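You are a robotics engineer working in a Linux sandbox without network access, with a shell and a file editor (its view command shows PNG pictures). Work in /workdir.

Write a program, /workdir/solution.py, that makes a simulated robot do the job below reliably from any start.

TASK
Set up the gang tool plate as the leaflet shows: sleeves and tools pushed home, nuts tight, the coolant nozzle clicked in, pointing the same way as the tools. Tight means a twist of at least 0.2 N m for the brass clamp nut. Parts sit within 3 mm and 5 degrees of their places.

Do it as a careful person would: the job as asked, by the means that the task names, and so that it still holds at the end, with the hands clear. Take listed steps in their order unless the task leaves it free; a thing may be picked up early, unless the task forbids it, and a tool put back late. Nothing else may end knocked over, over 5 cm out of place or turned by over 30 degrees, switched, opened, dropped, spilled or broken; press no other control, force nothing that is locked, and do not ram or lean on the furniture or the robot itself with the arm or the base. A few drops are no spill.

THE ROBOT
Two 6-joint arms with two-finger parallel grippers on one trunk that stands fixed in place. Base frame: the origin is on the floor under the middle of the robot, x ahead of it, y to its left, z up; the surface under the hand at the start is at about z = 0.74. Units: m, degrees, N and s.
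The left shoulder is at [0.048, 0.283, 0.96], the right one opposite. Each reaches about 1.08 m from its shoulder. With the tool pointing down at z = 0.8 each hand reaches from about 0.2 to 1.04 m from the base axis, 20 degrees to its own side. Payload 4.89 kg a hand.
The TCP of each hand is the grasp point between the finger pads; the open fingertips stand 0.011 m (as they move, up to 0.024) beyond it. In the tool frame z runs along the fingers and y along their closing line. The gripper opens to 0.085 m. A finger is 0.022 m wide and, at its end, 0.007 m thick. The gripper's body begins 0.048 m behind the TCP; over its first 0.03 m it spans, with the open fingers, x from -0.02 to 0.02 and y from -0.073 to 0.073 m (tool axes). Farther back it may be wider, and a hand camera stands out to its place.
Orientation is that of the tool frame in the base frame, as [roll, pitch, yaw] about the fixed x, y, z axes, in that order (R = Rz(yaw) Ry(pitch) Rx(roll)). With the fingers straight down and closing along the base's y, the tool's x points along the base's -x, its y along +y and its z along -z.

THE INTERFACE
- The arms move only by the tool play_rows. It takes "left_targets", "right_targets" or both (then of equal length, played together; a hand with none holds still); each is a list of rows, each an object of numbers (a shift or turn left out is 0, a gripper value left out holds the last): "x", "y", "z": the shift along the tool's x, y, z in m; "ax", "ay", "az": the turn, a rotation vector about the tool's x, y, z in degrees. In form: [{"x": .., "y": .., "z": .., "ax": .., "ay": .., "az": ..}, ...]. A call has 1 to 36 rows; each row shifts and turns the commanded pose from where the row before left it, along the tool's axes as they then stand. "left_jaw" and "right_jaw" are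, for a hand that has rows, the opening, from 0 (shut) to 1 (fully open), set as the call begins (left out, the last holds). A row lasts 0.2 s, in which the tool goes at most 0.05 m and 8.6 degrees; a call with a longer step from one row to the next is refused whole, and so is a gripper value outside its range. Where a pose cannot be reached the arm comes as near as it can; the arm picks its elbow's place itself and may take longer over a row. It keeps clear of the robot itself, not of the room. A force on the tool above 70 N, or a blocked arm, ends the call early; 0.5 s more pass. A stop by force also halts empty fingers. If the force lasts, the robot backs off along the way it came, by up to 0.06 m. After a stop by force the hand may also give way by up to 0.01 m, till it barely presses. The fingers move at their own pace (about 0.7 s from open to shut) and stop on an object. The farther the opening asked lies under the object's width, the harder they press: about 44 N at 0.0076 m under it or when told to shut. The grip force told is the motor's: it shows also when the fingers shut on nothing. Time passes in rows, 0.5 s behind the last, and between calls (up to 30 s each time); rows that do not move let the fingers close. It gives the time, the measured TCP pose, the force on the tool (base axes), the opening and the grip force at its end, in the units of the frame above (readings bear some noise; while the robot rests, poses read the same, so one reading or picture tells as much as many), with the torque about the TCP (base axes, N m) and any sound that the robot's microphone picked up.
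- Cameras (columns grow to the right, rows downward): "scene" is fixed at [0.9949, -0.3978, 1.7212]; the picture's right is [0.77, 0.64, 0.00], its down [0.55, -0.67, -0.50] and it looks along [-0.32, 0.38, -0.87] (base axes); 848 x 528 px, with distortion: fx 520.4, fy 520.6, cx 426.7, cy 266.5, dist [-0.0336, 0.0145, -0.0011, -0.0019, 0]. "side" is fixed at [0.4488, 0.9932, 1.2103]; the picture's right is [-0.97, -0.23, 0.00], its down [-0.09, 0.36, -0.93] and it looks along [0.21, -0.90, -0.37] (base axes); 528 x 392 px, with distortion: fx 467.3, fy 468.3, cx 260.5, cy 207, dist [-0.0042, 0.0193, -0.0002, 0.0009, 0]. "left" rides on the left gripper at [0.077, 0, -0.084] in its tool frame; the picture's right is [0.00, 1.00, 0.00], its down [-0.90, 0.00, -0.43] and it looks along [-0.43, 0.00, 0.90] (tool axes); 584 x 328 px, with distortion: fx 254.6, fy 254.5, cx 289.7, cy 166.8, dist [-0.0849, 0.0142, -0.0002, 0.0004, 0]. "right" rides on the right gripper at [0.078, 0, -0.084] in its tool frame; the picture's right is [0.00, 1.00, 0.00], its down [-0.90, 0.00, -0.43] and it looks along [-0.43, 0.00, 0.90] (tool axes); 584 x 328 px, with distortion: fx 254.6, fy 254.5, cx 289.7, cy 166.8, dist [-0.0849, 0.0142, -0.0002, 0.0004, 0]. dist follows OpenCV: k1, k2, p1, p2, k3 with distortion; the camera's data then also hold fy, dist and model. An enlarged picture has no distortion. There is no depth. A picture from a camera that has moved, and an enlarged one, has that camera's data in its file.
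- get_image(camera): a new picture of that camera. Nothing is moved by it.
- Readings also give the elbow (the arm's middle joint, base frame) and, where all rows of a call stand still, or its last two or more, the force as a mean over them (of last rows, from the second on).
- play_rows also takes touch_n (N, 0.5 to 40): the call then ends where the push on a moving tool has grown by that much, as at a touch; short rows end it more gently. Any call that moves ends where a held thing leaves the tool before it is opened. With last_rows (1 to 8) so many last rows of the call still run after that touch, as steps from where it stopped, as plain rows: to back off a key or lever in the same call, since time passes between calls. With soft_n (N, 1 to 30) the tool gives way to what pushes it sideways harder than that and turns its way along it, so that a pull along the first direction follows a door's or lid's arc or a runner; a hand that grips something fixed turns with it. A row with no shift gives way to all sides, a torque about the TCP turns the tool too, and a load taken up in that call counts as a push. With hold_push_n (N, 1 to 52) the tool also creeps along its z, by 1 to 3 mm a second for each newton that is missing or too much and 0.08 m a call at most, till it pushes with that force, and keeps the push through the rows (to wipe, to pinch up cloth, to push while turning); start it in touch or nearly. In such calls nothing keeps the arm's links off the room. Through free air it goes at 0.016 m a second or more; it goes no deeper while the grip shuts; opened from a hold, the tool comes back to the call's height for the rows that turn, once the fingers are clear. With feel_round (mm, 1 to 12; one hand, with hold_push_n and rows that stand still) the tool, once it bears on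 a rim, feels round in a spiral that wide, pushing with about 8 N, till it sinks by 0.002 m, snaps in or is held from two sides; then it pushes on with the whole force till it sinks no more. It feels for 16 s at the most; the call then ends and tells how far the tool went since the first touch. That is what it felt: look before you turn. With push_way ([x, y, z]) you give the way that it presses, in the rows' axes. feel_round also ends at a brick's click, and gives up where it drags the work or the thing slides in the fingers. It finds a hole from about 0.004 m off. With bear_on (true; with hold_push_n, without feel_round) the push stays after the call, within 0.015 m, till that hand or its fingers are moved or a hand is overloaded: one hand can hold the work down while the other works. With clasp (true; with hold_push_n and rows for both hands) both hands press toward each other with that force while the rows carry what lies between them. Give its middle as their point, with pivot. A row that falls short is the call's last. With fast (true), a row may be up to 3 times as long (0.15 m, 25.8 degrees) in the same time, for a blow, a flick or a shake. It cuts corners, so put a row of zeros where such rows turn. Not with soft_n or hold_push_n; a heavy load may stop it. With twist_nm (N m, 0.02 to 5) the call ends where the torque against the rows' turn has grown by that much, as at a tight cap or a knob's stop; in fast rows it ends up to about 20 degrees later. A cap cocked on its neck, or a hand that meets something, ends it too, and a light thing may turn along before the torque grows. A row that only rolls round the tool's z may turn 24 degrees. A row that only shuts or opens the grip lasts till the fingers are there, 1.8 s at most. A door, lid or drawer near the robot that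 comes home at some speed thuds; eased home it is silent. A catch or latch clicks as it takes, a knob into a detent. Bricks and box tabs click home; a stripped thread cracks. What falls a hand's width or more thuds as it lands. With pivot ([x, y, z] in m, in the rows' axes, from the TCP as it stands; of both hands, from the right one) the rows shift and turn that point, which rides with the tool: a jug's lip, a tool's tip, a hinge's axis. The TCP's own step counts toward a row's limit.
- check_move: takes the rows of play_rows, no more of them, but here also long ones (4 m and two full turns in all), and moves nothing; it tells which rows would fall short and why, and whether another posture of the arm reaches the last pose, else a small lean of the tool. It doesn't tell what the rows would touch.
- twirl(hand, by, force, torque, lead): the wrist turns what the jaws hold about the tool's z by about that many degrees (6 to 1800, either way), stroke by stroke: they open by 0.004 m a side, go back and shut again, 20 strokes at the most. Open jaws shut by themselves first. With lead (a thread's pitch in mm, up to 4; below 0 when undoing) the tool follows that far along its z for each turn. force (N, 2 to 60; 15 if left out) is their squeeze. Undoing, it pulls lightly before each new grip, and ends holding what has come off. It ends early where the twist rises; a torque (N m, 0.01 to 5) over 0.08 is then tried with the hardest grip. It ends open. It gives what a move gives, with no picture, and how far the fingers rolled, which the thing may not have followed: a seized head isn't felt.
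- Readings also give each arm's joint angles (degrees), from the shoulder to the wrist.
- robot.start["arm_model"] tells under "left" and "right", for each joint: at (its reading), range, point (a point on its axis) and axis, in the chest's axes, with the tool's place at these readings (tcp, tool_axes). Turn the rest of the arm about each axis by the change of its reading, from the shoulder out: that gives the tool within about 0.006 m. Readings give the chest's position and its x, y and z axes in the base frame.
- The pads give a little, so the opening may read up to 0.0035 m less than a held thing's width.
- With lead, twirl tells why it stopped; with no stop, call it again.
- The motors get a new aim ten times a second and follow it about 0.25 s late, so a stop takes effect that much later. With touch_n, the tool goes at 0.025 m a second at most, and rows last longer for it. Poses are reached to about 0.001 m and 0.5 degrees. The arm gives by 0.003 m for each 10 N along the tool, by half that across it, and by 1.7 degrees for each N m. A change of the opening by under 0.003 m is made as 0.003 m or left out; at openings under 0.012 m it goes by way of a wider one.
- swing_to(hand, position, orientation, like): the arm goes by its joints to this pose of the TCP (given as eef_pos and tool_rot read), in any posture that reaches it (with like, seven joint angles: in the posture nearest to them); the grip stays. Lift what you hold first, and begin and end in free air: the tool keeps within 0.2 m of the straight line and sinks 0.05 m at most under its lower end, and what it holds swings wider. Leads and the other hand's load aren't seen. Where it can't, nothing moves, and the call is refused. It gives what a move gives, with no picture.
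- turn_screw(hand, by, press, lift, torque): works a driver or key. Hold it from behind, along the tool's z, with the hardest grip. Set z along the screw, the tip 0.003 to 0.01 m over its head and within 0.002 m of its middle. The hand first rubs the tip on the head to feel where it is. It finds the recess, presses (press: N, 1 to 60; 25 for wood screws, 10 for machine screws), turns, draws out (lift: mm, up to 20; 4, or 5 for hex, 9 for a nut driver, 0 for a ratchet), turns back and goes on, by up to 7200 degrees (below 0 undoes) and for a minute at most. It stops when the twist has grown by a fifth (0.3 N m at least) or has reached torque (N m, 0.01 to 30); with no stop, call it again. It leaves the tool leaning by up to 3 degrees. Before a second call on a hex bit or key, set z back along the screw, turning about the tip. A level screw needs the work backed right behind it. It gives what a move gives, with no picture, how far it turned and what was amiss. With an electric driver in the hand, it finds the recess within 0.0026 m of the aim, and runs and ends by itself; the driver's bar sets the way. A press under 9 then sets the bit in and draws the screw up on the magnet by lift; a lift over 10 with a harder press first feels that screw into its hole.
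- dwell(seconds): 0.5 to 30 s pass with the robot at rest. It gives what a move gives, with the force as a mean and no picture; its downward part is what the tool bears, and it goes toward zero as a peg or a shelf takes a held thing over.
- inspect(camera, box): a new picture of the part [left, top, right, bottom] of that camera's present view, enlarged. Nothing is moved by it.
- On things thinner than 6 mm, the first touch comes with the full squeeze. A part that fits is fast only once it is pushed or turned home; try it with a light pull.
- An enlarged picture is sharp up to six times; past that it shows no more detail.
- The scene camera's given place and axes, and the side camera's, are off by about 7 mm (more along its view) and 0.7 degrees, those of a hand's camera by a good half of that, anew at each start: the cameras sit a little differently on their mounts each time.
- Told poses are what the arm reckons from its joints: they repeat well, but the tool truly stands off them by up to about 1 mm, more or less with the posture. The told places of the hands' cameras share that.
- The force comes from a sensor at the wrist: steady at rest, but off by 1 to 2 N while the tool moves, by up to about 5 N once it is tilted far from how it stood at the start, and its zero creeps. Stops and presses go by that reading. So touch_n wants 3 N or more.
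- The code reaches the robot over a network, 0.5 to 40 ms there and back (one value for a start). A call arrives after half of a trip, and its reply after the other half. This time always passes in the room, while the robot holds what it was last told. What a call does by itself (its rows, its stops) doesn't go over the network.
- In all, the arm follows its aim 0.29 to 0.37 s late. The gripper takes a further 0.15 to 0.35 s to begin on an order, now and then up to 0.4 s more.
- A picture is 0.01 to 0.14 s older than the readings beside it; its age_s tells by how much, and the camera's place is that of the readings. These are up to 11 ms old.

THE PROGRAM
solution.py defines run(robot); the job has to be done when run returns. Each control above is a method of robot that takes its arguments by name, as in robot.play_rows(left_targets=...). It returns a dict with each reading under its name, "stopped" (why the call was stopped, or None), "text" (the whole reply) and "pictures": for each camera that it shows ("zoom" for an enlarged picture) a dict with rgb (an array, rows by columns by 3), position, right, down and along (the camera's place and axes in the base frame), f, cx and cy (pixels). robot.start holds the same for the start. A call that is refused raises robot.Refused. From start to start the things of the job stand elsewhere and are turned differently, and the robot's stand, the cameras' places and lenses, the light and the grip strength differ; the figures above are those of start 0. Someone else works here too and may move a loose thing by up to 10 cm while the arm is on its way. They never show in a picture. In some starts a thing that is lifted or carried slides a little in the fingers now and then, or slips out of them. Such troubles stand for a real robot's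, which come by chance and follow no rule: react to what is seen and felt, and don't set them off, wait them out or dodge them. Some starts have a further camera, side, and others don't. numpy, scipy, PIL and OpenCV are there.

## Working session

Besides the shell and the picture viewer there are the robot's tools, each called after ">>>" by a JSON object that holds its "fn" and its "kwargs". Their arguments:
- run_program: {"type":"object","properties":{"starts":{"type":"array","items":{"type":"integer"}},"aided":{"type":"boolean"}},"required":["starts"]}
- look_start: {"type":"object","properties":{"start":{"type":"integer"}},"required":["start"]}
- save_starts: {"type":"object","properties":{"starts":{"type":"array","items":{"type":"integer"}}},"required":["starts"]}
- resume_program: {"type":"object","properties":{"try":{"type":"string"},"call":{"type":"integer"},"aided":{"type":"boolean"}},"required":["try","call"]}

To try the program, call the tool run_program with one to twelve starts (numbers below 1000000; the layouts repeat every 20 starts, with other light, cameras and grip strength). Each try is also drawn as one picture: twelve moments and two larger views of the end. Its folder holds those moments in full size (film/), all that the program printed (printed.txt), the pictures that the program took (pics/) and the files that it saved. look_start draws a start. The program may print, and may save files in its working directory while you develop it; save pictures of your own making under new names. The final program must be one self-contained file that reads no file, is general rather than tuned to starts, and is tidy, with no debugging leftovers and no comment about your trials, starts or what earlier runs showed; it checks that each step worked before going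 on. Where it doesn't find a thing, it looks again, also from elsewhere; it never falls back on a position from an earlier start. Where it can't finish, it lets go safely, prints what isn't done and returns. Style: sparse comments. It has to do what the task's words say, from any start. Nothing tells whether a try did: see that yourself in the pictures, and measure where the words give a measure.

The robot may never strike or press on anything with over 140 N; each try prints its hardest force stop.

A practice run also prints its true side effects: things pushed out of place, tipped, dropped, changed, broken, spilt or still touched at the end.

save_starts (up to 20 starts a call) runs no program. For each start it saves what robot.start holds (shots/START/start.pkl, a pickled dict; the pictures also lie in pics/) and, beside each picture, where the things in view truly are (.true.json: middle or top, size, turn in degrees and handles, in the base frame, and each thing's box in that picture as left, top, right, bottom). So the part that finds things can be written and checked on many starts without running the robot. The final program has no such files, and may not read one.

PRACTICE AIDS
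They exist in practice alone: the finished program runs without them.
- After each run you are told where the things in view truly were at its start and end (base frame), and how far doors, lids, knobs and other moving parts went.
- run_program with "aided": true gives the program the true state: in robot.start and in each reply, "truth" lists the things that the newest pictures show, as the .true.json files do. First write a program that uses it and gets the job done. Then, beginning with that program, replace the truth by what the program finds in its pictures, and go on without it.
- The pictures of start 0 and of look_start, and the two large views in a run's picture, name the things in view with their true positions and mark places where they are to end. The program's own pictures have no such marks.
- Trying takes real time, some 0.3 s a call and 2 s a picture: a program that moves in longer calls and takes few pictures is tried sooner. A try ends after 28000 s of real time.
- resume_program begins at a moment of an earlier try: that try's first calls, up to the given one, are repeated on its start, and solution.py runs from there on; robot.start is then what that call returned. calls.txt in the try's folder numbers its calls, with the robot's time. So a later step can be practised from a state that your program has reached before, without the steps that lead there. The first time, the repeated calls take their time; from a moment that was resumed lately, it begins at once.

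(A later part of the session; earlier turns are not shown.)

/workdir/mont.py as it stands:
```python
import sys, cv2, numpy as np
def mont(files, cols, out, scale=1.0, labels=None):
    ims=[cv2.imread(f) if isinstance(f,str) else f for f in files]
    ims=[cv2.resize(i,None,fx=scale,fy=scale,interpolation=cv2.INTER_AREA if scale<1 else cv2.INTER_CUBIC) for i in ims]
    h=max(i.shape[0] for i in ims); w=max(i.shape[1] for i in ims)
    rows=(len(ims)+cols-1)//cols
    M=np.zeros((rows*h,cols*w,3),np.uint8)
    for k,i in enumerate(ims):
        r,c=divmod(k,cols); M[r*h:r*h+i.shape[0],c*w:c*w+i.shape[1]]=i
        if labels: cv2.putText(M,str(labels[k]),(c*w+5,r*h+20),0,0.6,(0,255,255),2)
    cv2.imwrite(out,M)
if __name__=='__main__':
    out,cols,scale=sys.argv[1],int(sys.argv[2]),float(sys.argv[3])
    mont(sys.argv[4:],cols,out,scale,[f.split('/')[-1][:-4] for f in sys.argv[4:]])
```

View /workdir/v/a.png

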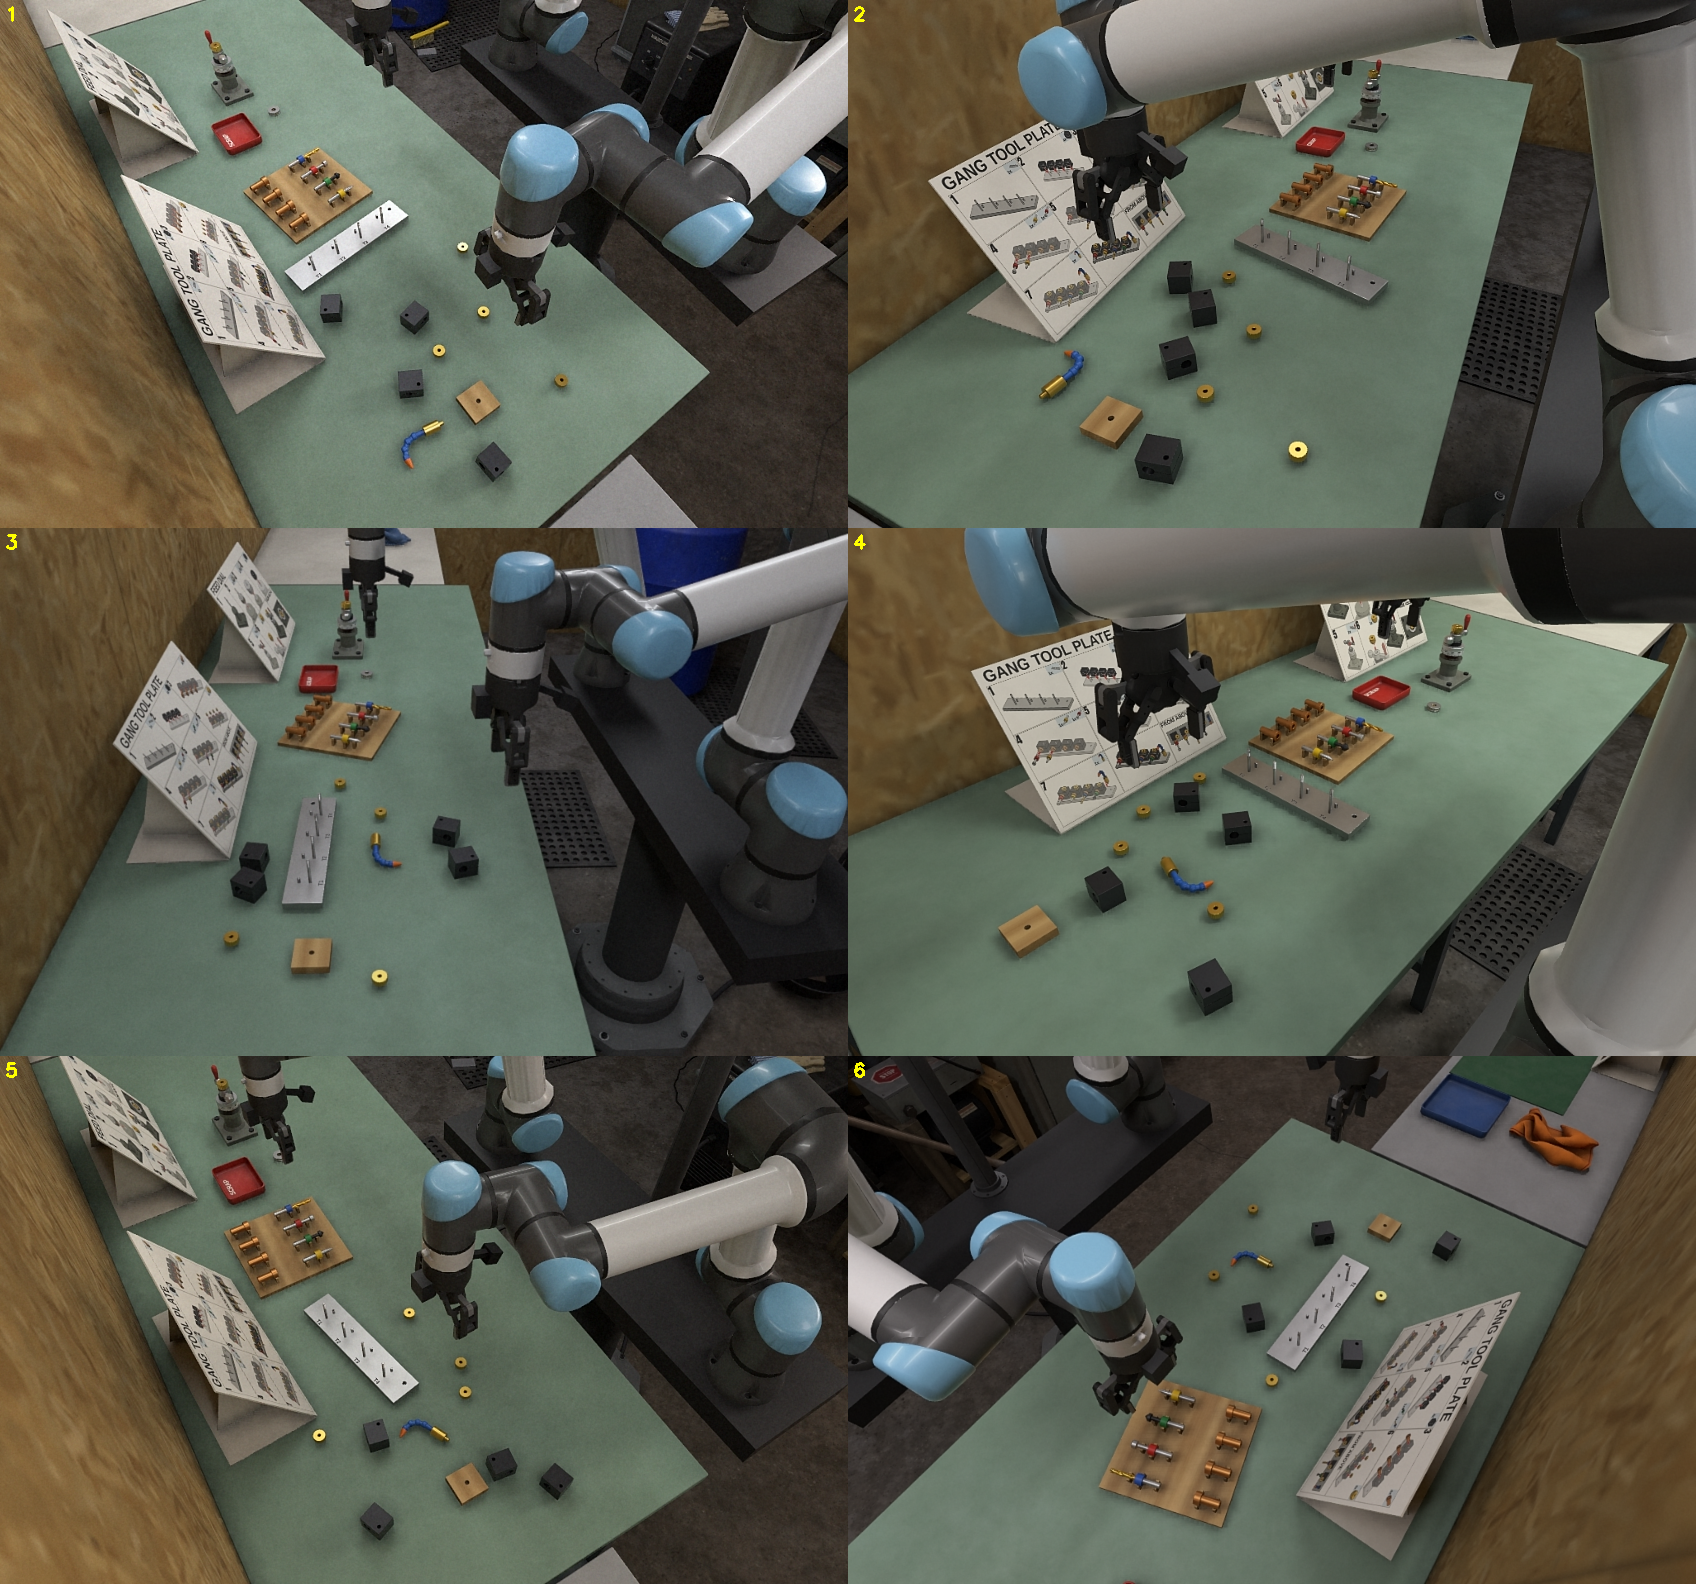

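View /workdir/v/b.png

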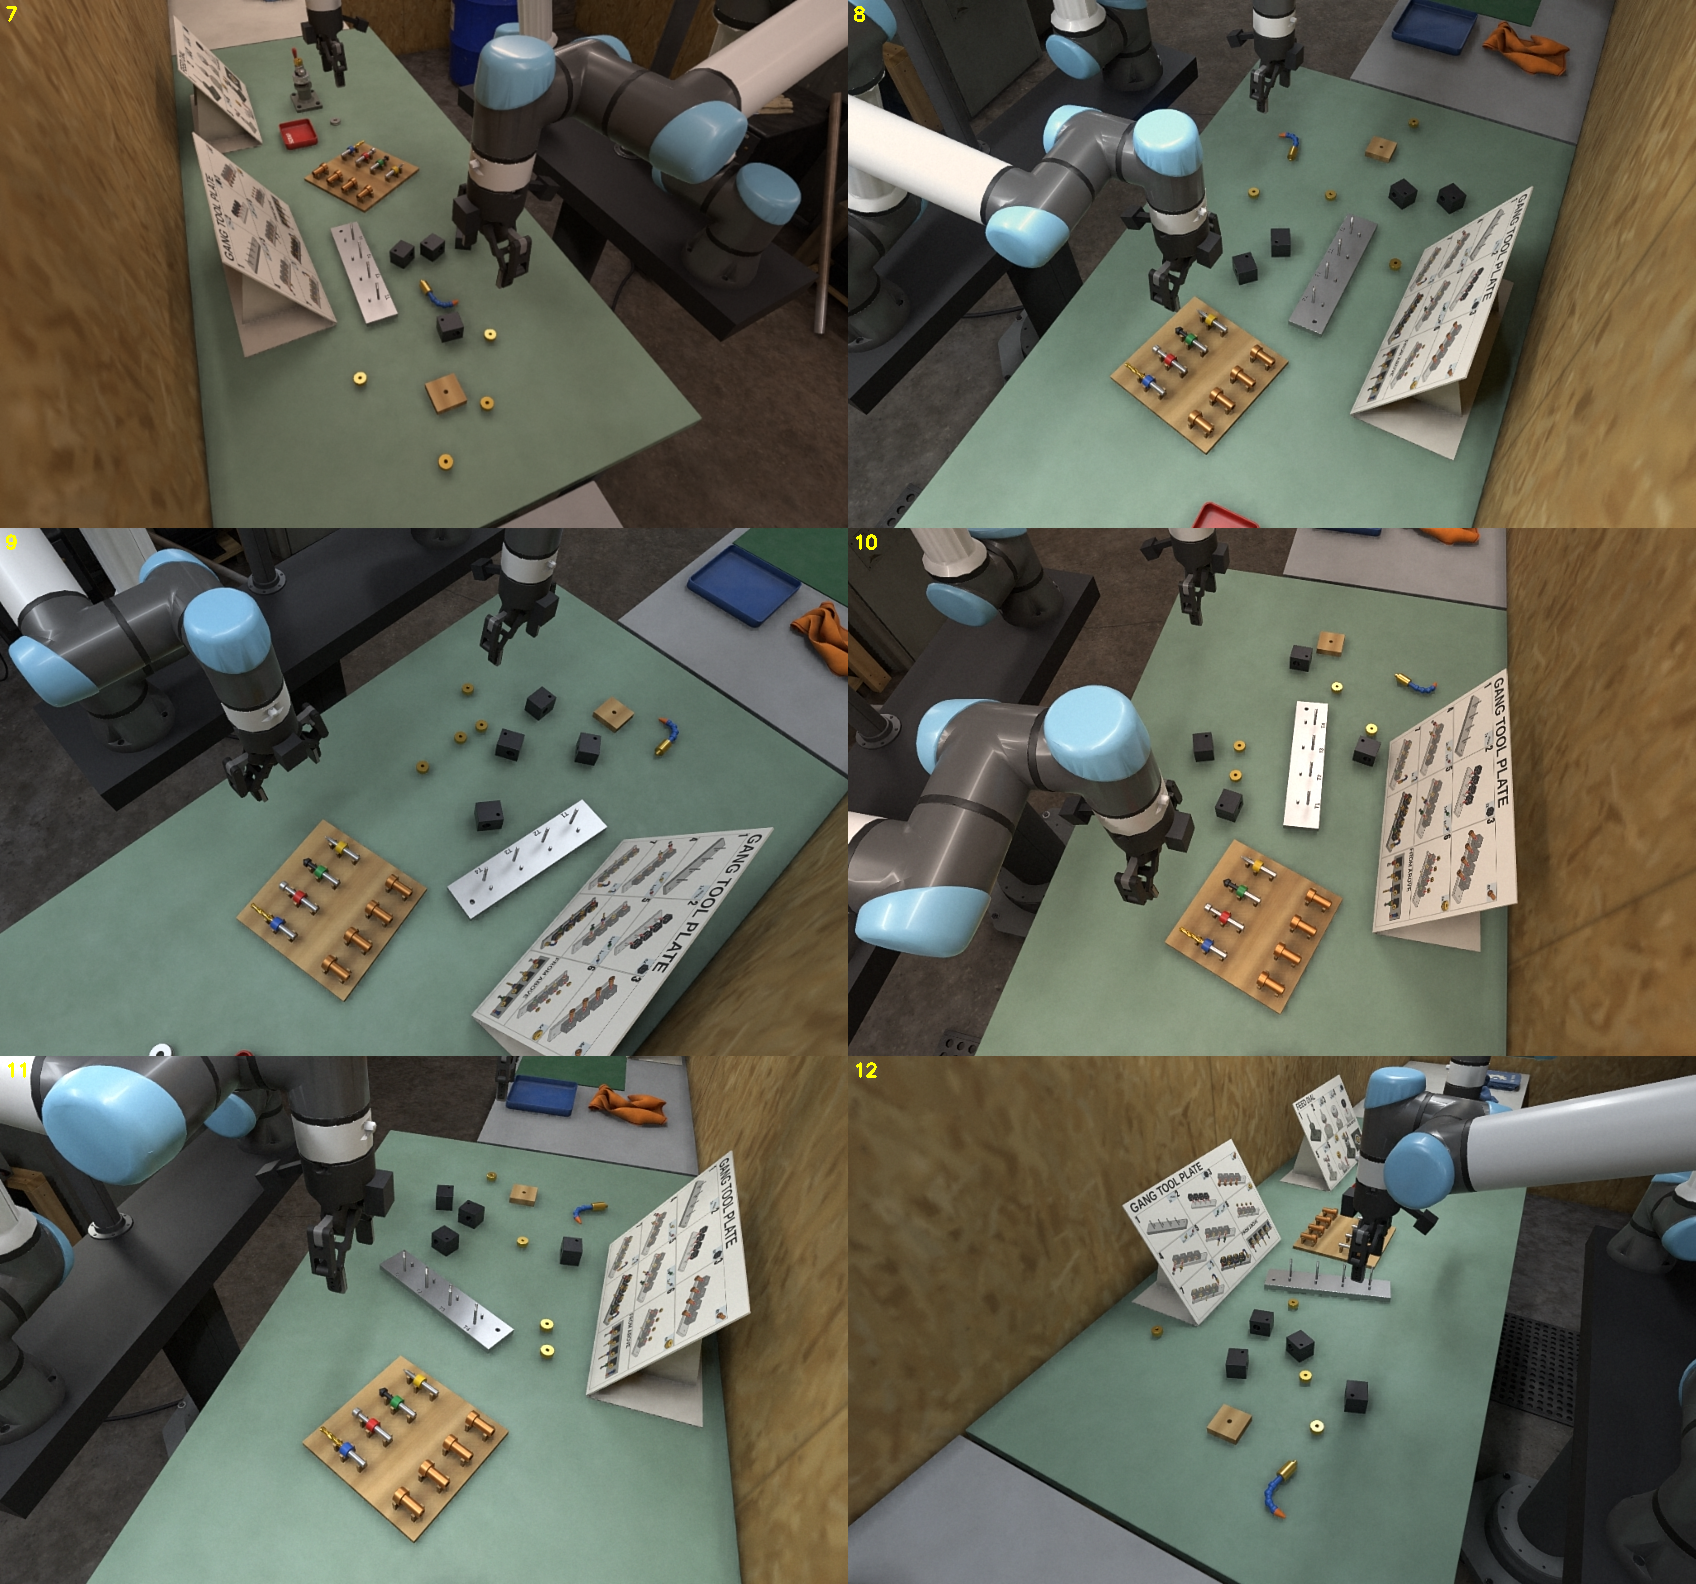

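View /workdir/v/c.png

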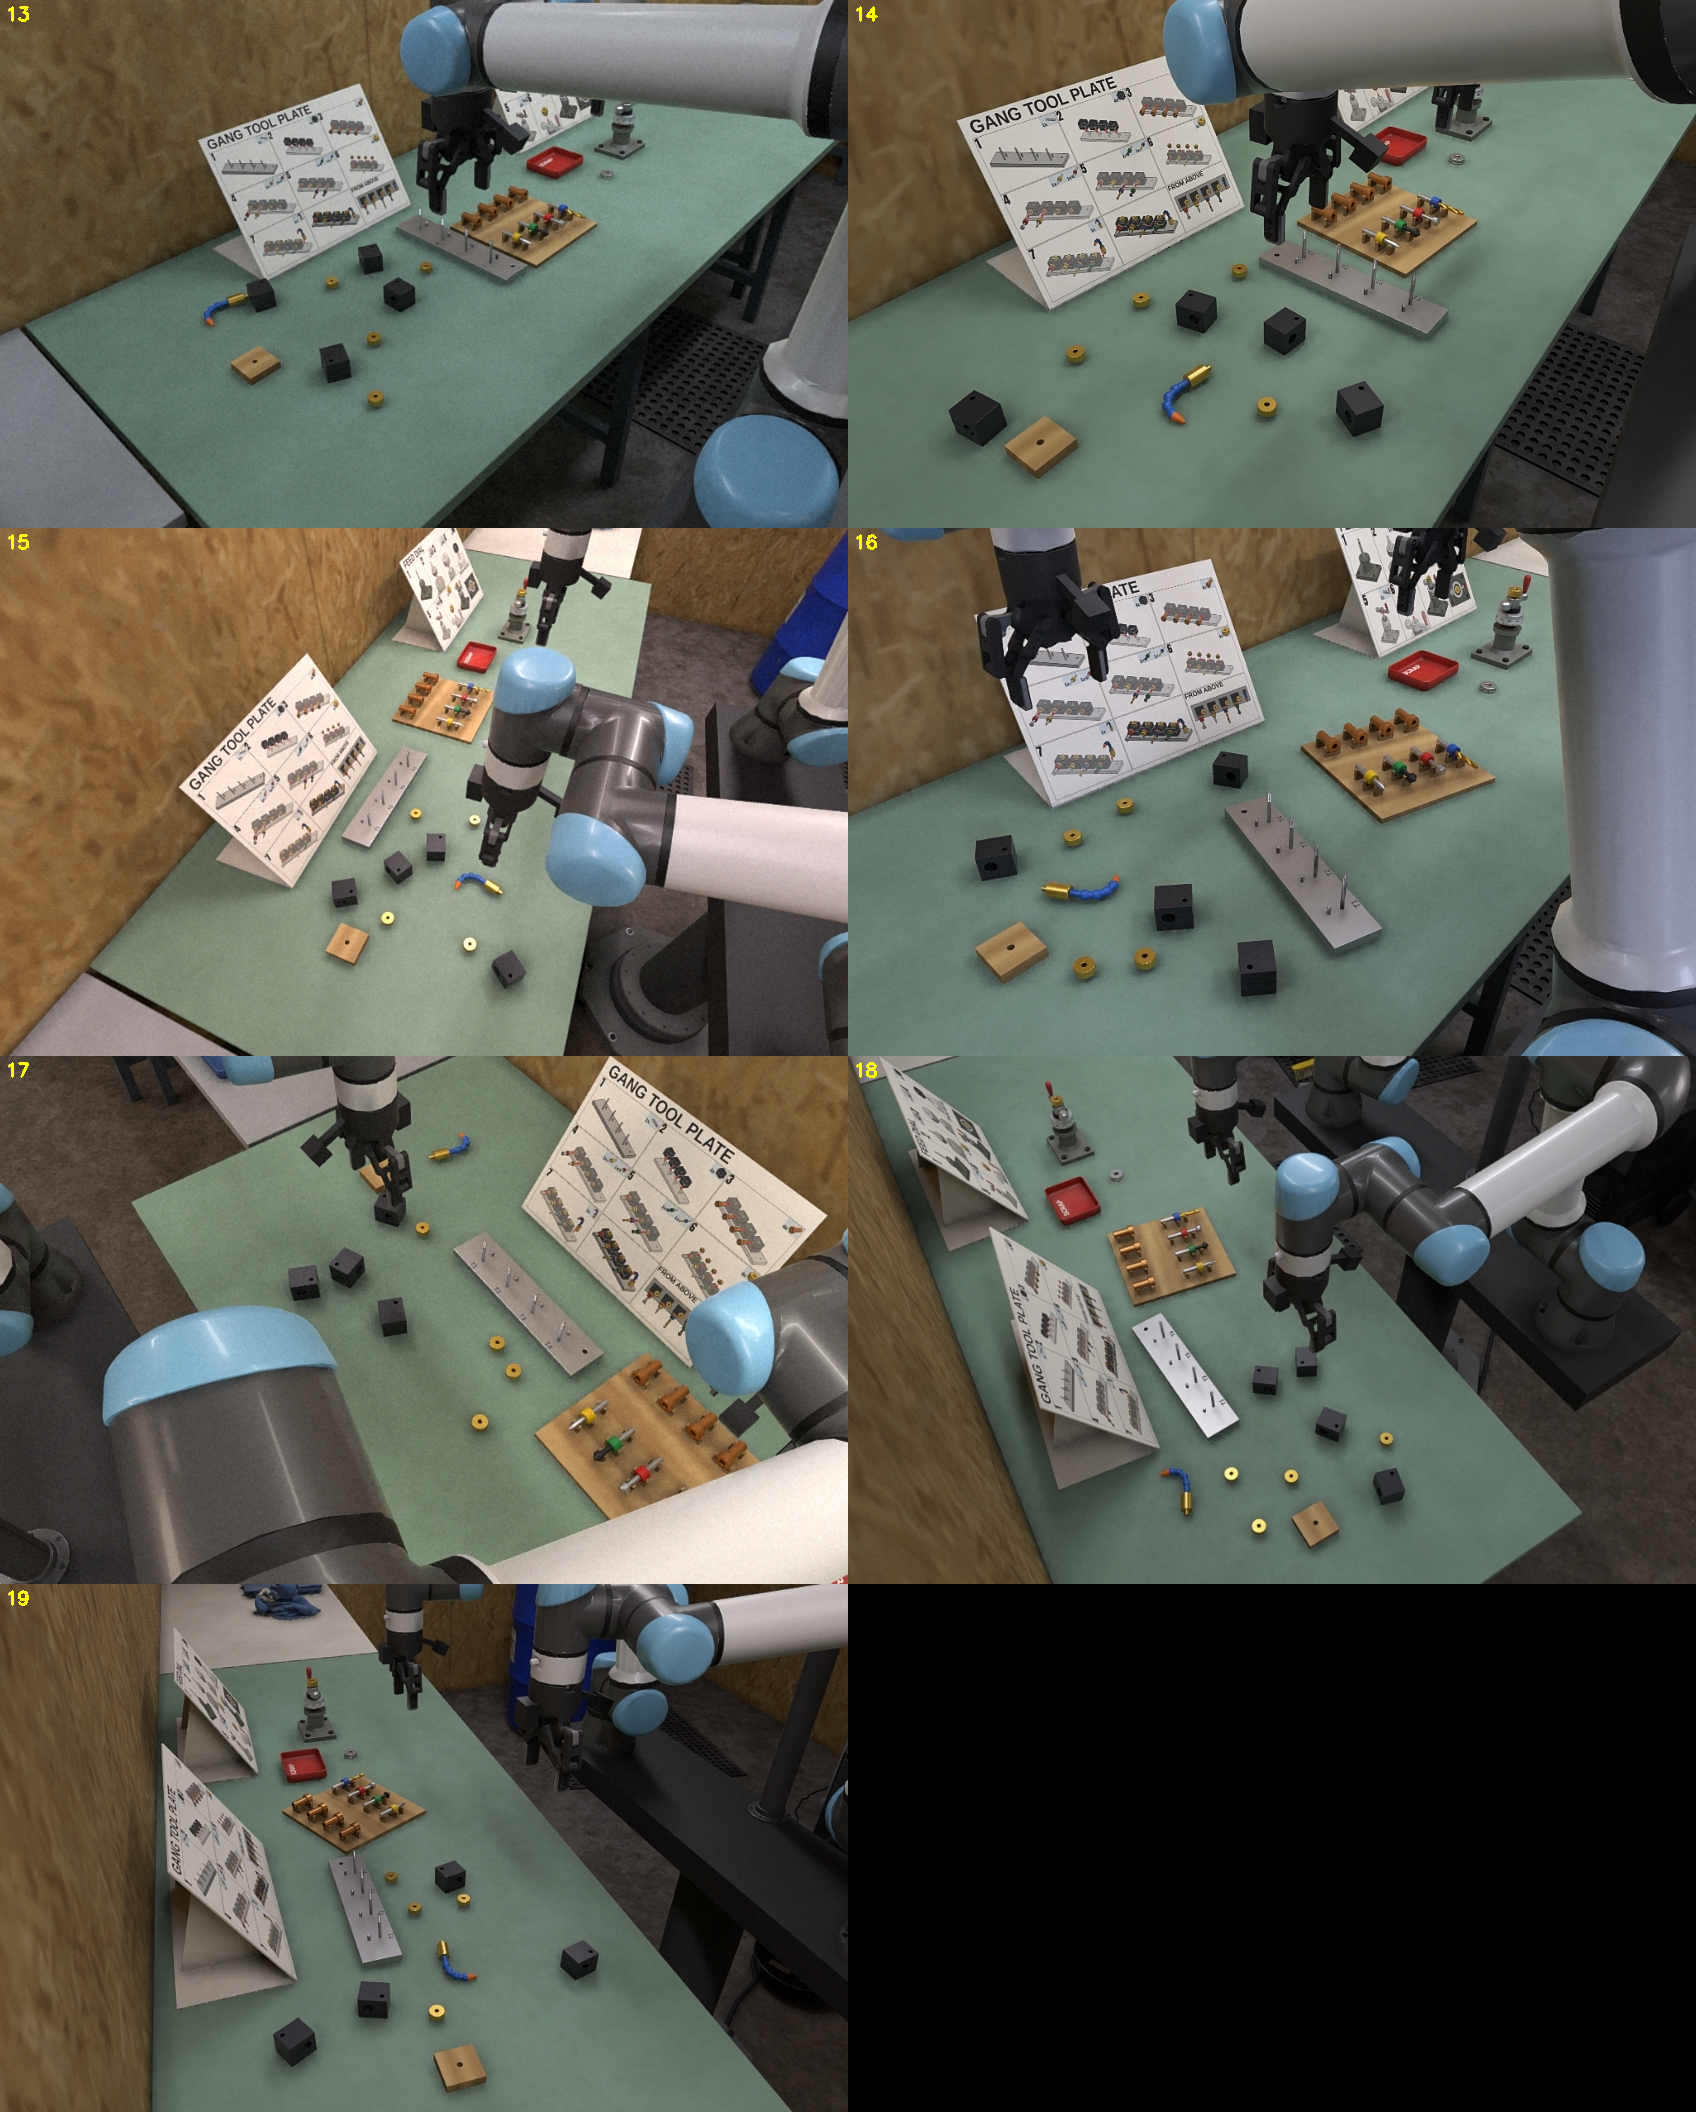

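```bash
cd /workdir; cat > solution.py <<'E'
import numpy as np, os, sys, time
from scipy.spatial.transform import Rotation as Rot
def run(robot):
    print(os.getcwd(), os.listdir('.'), os.path.exists('/workdir/mont.py'), sys.version)
    print([a for a in dir(robot) if not a.startswith('_')])
    print(robot.start.get('truth'))
    for box in [[110,50,260,160],[200,10,350,120],[260,10,410,120],[140,110,290,220],[230,90,380,200],[160,160,310,260],[260,130,400,230],[100,0,410,260]]:
        r=robot.inspect(camera='scene',box=box)
        print(r['text'],{k:(v if k!='rgb' else v.shape) for k,v in r['pictures']['zoom'].items()}, r.keys())
    r=robot.play_rows(left_targets=[{'z':-0.01}])
    print(r['text'],r.keys(),r['pictures'].keys())
    r=robot.get_image(camera='left')
    print(r['text'],r.keys(),r['pictures'].keys())
    r=robot.check_move(left_targets=[{'z':0.1},{'x':-0.9}])
    print(r['text'],r.keys(),r)
E
```

```text
(no output)
```

>>> {"fn": "run_program", "kwargs": {"starts": [14], "aided": true}}

```text
start 14: the program ran to its end; ended at 1 s after 11 calls; force stops 0; side effects: none; picture: runs/002_start14/film.png
truly, at the start (base frame, m): gang tool plate middle [0.589, -0.136, 0.775], turned -4.0 degrees; split tool holder middle [0.828, 0.372, 0.76], turned 4.0 degrees; bronze reducing sleeve middle [0.72, -0.277, 0.77], turned -100.0 degrees; red bar stop middle [0.574, -0.366, 0.77], turned -100.0 degrees; split tool holder middle [0.606, 0.024, 0.76], turned -99.0 degrees; bronze reducing sleeve middle [0.71, -0.333, 0.77], turned -100.0 degrees; yellow center drill middle [0.594, -0.256, 0.77], turned -100.0 degrees; split tool holder middle [0.448, 0.096, 0.76], turned -32.0 degrees; bronze reducing sleeve middle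 [0.701, -0.388, 0.77], turned -100.0 degrees; blue twist drill middle [0.555, -0.42, 0.77], turned -100.0 degrees; split tool holder middle [0.737, 0.059, 0.76], turned 9.0 degrees; bronze reducing sleeve middle [0.691, -0.443, 0.77], turned -100.0 degrees; green countersink middle [0.584, -0.311, 0.77], turned -100.0 degrees; brass clamp nut middle [0.753, -0.069, 0.748], turned 14.0 degrees; brass clamp nut middle [0.825, 0.217, 0.748], turned 36.0 degrees; brass clamp nut middle [0.832, 0.076, 0.748], turned 53.0 degrees
truly, at the end (base frame, m): gang tool plate middle [0.589, -0.136, 0.775], turned -4.0 degrees; split tool holder middle [0.828, 0.372, 0.76], turned 4.0 degrees; bronze reducing sleeve middle [0.72, -0.277, 0.77], turned -100.0 degrees; red bar stop middle [0.574, -0.366, 0.77], turned -100.0 degrees; split tool holder middle [0.606, 0.024, 0.76], turned -99.0 degrees; bronze reducing sleeve middle [0.71, -0.333, 0.77], turned -100.0 degrees; yellow center drill middle [0.594, -0.256, 0.77], turned -100.0 degrees; split tool holder middle [0.448, 0.096, 0.76], turned -32.0 degrees; bronze reducing sleeve middle [0.701, -0.388, 0.77], turned -100.0 degrees; blue twist drill middle [0.555, -0.42, 0.77], turned -100.0 degrees; split tool holder middle [0.737, 0.059, 0.76], turned 9.0 degrees; bronze reducing sleeve middle [0.691, -0.443, 0.77], turned -100.0 degrees; green countersink middle [0.584, -0.311, 0.77], turned -100.0 degrees; brass clamp nut middle [0.753, -0.069, 0.748], turned 14.0 degrees; brass clamp nut middle [0.825, 0.217, 0.748], turned 36.0 degrees; brass clamp nut middle [0.832, 0.076, 0.748], turned 53.0 degrees
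t the shoulder); short by 0.552 m and 0.0 degrees; no clear posture reaches the last pose from here)', 'truth': [{'name': 'gang tool plate', 'centre': [0.589, -0.136, 0.775], 'size': [0.31, 0.07, 0.07], 'yaw': -4.0, 'tilt': 0, 'foot_top_z': [0.74, 0.81]}, {'name': 'split tool holder', 'centre': [0.828, 0.372, 0.76], 'size': [0.046, 0.04, 0.04], 'yaw': 4.0, 'tilt': 0, 'foot_top_z': [0.74, 0.78]}, {'name': 'bronze reducing sleeve', 'centre': [0.72, -0.277, 0.77], 'size': [0.024, 0.024, 0.046], 'yaw': -100.0, 'tilt': 90, 'foot_top_z': [0.758, 0.782]}, {'name': 'red bar stop', 'centre': [0.574, -0.366, 0.77], 'size': [0.02, 0.02, 0.08], 'yaw': -100.0, 'tilt': 90, 'foot_top_z': [0.76, 0.78]}, {'name': 'split tool holder', 'centre': [0.606, 0.024, 0.76], 'size': [0.046, 0.04, 0.04], 'yaw': -99.0, 'tilt': 0, 'foot_top_z': [0.74, 0.78]}, {'name': 'bronze reducing sleeve', 'centre': [0.71, -0.333, 0.77], 'size': [0.024, 0.024, 0.046], 'yaw': -100.0, 'tilt': 90, 'foot_top_z': [0.758, 0.782]}, {'name': 'yellow center drill', 'centre': [0.594, -0.256, 0.77], 'size': [0.02, 0.02, 0.077], 'yaw': -100.0, 'tilt': 90, 'foot_top_z': [0.76, 0.78]}, {'name': 'split tool holder', 'centre': [0.448, 0.096, 0.76], 'size': [0.046, 0.04, 0.04], 'yaw': -32.0, 'tilt': 0, 'foot_top_z': [0.74, 0.78]}, {'name': 'bronze reducing sleeve', 'centre': [0.701, -0.388, 0.77], 'size': [0.024, 0.024, 0.046], 'yaw': -100.0, 'tilt': 90, 'foot_top_z': [0.758, 0.782]}, {'name': 'blue twist drill', 'centre': [0.555, -0.42, 0.77], 'size': [0.02, 0.02, 0.098], 'yaw': -100.0, 'tilt': 90, 'foot_top_z': [0.76, 0.78]}, {'name': 'split tool holder', 'centre': [0.737, 0.059, 0.76], 'size': [0.046, 0.04, 0.04], 'yaw': 9.0, 'tilt': 0, 'foot_top_z': [0.74, 0.78]}, {'name': 'bronze reducing sleeve', 'centre': [0.691, -0.443, 0.77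], 'size': [0.024, 0.024, 0.046], 'yaw': -100.0, 'tilt': 90, 'foot_top_z': [0.758, 0.782]}, {'name': 'green countersink', 'centre': [0.584, -0.311, 0.77], 'size': [0.02, 0.02, 0.079], 'yaw': -100.0, 'tilt': 90, 'foot_top_z': [0.76, 0.78]}, {'name': 'brass clamp nut', 'centre': [0.753, -0.069, 0.748], 'size': [0.025, 0.025, 0.016], 'yaw': 14.0, 'tilt': 0, 'foot_top_z': [0.74, 0.756]}, {'name': 'brass clamp nut', 'centre': [0.825, 0.217, 0.748], 'size': [0.025, 0.025, 0.016], 'yaw': 36.0, 'tilt': 0, 'foot_top_z': [0.74, 0.756]}, {'name': 'brass clamp nut', 'centre': [0.832, 0.076, 0.748], 'size': [0.025, 0.025, 0.016], 'yaw': 53.0, 'tilt': 0, 'foot_top_z': [0.74, 0.756]}], 'pictures': {}}
```

```bash
cd /workdir; ls -R runs/002_start14; cut -c1-900 runs/002_start14/printed.txt; cat runs/002_start14/calls.txt
```

```text
runs/002_start14:
calls.txt
film
film.png
pics
printed.txt
solution.py

runs/002_start14/film:
00_0s.png
01_0s.png
02_0s.png
03_0s.png
04_0s.png
05_0s.png
06_1s.png
07_1s.png
08_1s.png
09_1s.png
10_1s.png
11_1s.png

runs/002_start14/pics:
000_left.json
000_left.png
000_right.json
000_right.png
000_scene.json
000_scene.png
000_side.json
000_side.png
001_zoom.json
001_zoom.png
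002_zoom.json
002_zoom.png
003_zoom.json
003_zoom.png
004_zoom.json
004_zoom.png
005_zoom.json
005_zoom.png
006_zoom.json
006_zoom.png
007_zoom.json
007_zoom.png
008_zoom.json
008_zoom.png
010_left.json
010_left.png
/workdir/runs/002_start14 ['.link', 'solution.py', 'printed.txt', 'pics'] True 3.13.15 (main, Aug  5 2026, 12:25:43) [GCC 15.3.0]
['Refused', 'start']
[{'name': 'gang tool plate', 'centre': [0.589, -0.136, 0.775], 'size': [0.31, 0.07, 0.07], 'yaw': -4.0, 'tilt': 0, 'foot_top_z': [0.74, 0.81]}, {'name': 'split tool holder', 'centre': [0.828, 0.372, 0.76], 'size': [0.046, 0.04, 0.04], 'yaw': 4.0, 'tilt': 0, 'foot_top_z': [0.74, 0.78]}, {'name': 'bronze reducing sleeve', 'centre': [0.72, -0.277, 0.77], 'size': [0.024, 0.024, 0.046], 'yaw': -100.0, 'tilt': 90, 'foot_top_z': [0.758, 0.782]}, {'name': 'red bar stop', 'centre': [0.574, -0.366, 0.77], 'size': [0.02, 0.02, 0.08], 'yaw': -100.0, 'tilt': 90, 'foot_top_z': [0.76, 0.78]}, {'name': 'split tool holder', 'centre': [0.606, 0.024, 0.76], 'size': [0.046, 0.04, 0.04], 'yaw': -99.0, 'tilt': 0, 'foot_top_z': [0.74, 0.78]}, {'name': 'bronze reducing sleeve', 'centre': [0.71, -0.333, 0.77], 'size': [0.024, 0.024, 0.046], 'yaw': -100.0, 'tilt': 90, 'foot_top_z': [0.758, 0.782]}, {'name': 'yell
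4.74 times; it has an f, cx and cy of its own {'position': array([0.2153, 0.6487, 1.397 ]), 'right': array([-0.8358, -0.5491,  0.    ]), 'down': array([-0.3223,  0.4905, -0.8097]), 'along': array([ 0.4446, -0.6767, -0.5869]), 'f': 3250.2, 'cx': 1575.0, 'cy': 1032.3, 'age_s': 0.104, 'rgb': (527, 848, 3)} dict_keys(['stopped', 'text', '4.74 times; it has an f, cx and cy of its own', 'truth', 'pictures'])
4.74 times; it has an f, cx and cy of its own {'position': array([0.2153, 0.6487, 1.397 ]), 'right': array([-0.8358, -0.5491,  0.    ]), 'down': array([-0.3223,  0.4905, -0.8097]), 'along': array([ 0.4446, -0.6767, -0.5869]), 'f': 3247.8, 'cx': 1145.3, 'cy': 1221.2, 'age_s': 0.09, 'rgb': (527, 848, 3)} dict_keys(['stopped', 'text', '4.74 times; it has an f, cx and cy of its own', 'truth', 'pictures'])
4.75 times; it has an f, cx and cy of its own {'position': array([0.2153, 0.6487, 1.397 ]), 'right': array([-0.8358, -0.5491,  0.    ]), 'down': array([-0.3223,  0.4905, -0.8097]), 'along': array([ 0.4446, -0.6767, -0.5869]), 'f': 3257.5, 'cx': 860.8, 'cy': 1223.7, 'age_s': 0.087, 'rgb': (527, 848, 3)} dict_keys(['stopped', 'text', '4.75 times; it has an f, cx and cy of its own', 'truth', 'pictures'])
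4.77 times; it has an f, cx and cy of its own {'position': array([0.2153, 0.6487, 1.397 ]), 'right': array([-0.8358, -0.5491,  0.    ]), 'down': array([-0.3223,  0.4905, -0.8097]), 'along': array([ 0.4446, -0.6767, -0.5869]), 'f': 3264.8, 'cx': 1435.4, 'cy': 748.2, 'age_s': 0.107, 'rgb': (527, 848, 3)} dict_keys(['stopped', 'text', '4.77 times; it has an f, cx and cy of its own', 'truth', 'pictures'])
4.77 times; it has an f, cx and cy of its own {'position': array([0.2153, 0.6487, 1.397 ]), 'right': array([-0.8358, -0.5491,  0.    ]), 'down': array([-0.3223,  0.4905, -0.8097]), 'along': array([ 0.4446, -0.6767, -0.5869]), 'f': 3269.7, 'cx': 1005.7, 'cy': 843.9, 'age_s': 0.094, 'rgb': (527, 848, 3)} dict_keys(['stopped', 'text', '4.77 times; it has an f, cx and cy of its own', 'truth', 'pictures'])
5.25 times; it has an f, cx and cy of its own {'position': array([0.2153, 0.6487, 1.397 ]), 'right': array([-0.8358, -0.5491,  0.    ]), 'down': array([-0.3223,  0.4905, -0.8097]), 'along': array([ 0.4446, -0.6767, -0.5869]), 'f': 3596.5, 'cx': 1432.3, 'cy': 560.2, 'age_s': 0.09, 'rgb': (527, 848, 3)} dict_keys(['stopped', 'text', '5.25 times; it has an f, cx and cy of its own', 'truth', 'pictures'])
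5.26 times; it has an f, cx and cy of its own {'position': array([0.2153, 0.6487, 1.397 ]), 'right': array([-0.8358, -0.5491,  0.    ]), 'down': array([-0.3223,  0.4905, -0.8097]), 'along': array([ 0.4446, -0.6767, -0.5869]), 'f': 3602.4, 'cx': 932.9, 'cy': 718.4, 'age_s': 0.11, 'rgb': (527, 848, 3)} dict_keys(['stopped', 'text', '5.26 times; it has an f, cx and cy of its own', 'truth', 'pictures'])
2.01 times; it has an f, cx and cy of its own {'position': array([0.2153, 0.6487, 1.397 ]), 'right': array([-0.8358, -0.5491,  0.    ]), 'down': array([-0.3223,  0.4905, -0.8097]), 'along': array([ 0.4446, -0.6767, -0.5869]), 'f': 1378.2, 'cx': 771.4, 'cy': 539.5, 'age_s': 0.097, 'rgb': (527, 848, 3)} dict_keys(['stopped', 'text', '2.01 times; it has an f, cx and cy of its own', 'truth', 'pictures'])
t: 1.1
left_eef_pos: [0.5535, 0.0845, 1.0087]
left_tool_rot: [180.0, -0.1, 180.0]
left_force: [0.0, -0.6, -0.1]
left_wrist_torque: [0.09, 0.01, 0.01]
left_grip_width: 0.0851
left_gripper_force: 0.0
left_joint angles: [21.2, 14.8, 0.0, 93.0, 107.7, 90.0, 21.2]
left_elbow: [0.159, 0.374, 1.3709]
right_eef_pos: [0.5227, -0.3137, 0.993]
right_tool_rot: [-179.9, 0.0, 179.9]
right_force: [0.2, -0.2, 0.1]
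right_wrist_torque: [0.03, 0.03, 0.0]
right_grip_width: 0.0851
right_gripper_force: 0.0
right_joint angles: [-3.4, -0.9, 0.0, 113.5, 112.6, 90.1, -3.3]
right_elbow: [0.0531, -0.4129, 1.385]
left joints allow a turn about the tool's z of: [190.0, -150.0]
chest position: [0.0001, 0.0, 0.96]
chest axes: [[1.0, 0.0, 0.0001], [0.0, 1.0, 0.0], [-0.0001, 0.0, 1.0]] dict_keys(['stopped', 'text', 't', 'left_eef_pos', 'left_tool_rot', 'left_force', 'left_wrist_torque', 'left_grip_width', 'left_gripper_force', 'left_joint angles', 'left_elbow', 'right_eef_pos', 'right_tool_rot', 'right_force', 'right_wrist_torque', 'right_grip_width', 'right_gripper_force', 'right_joint angles', 'right_elbow', "left joints allow a turn about the tool's z of", 'chest position', 'chest axes', 'truth', 'pictures']) dict_keys([])
taken dict_keys(['stopped', 'text', 'taken', 'truth', 'pictures']) dict_keys(['left'])
left hand would fall short: row 2 (row 2: joint 3 at its end (1 is at the shoulder); short by 0.552 m and 0.0 degrees; no clear posture reaches the last pose from here) dict_keys(['stopped', 'text', 'left hand would fall short', 'truth', 'pictures']) {'stopped': None, 'text': 'left hand would fall short: row 2 (row 2: joint 3 at its end (1 is at the shoulder); short by 0.552 m and 0.0 degrees; no clear posture reaches the last pose from here)', 'left hand would fall short': 'row 2 (row 2: joint 3 at its end (1 is at the shoulder); short by 0.552 m and 0.0 degrees; no clear posture reaches the last pose from here)', 'truth': [{'name': 'gang tool plate', 'centre': [0.589, -0.136, 0.775], 'size': [0.31, 0.07, 0.07], 'yaw': -4.0, 'tilt': 0, 'foot_top_z': [0.74, 0.81]}, {'name': 'split tool holder', 'centre': [0.828, 0.372, 0.76], 'size': [0.046, 0.04, 0.04], 'yaw': 4.0, 'tilt': 0, 'foot_top_
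1 0.1 s inspect
2 0.1 s inspect
3 0.1 s inspect
4 0.1 s inspect
5 0.1 s inspect
6 0.2 s inspect
7 0.2 s inspect
8 0.2 s inspect
9 1.1 s play_rows
10 1.1 s get_image
11 1.1 s check_move
```

```bash
cd /workdir; P=runs/002_start14/pics; python3 mont.py v/a.png 2 1 $P/00{1,2,3,4,5,6,7,8}_zoom.png
```

```text
(no output)
```

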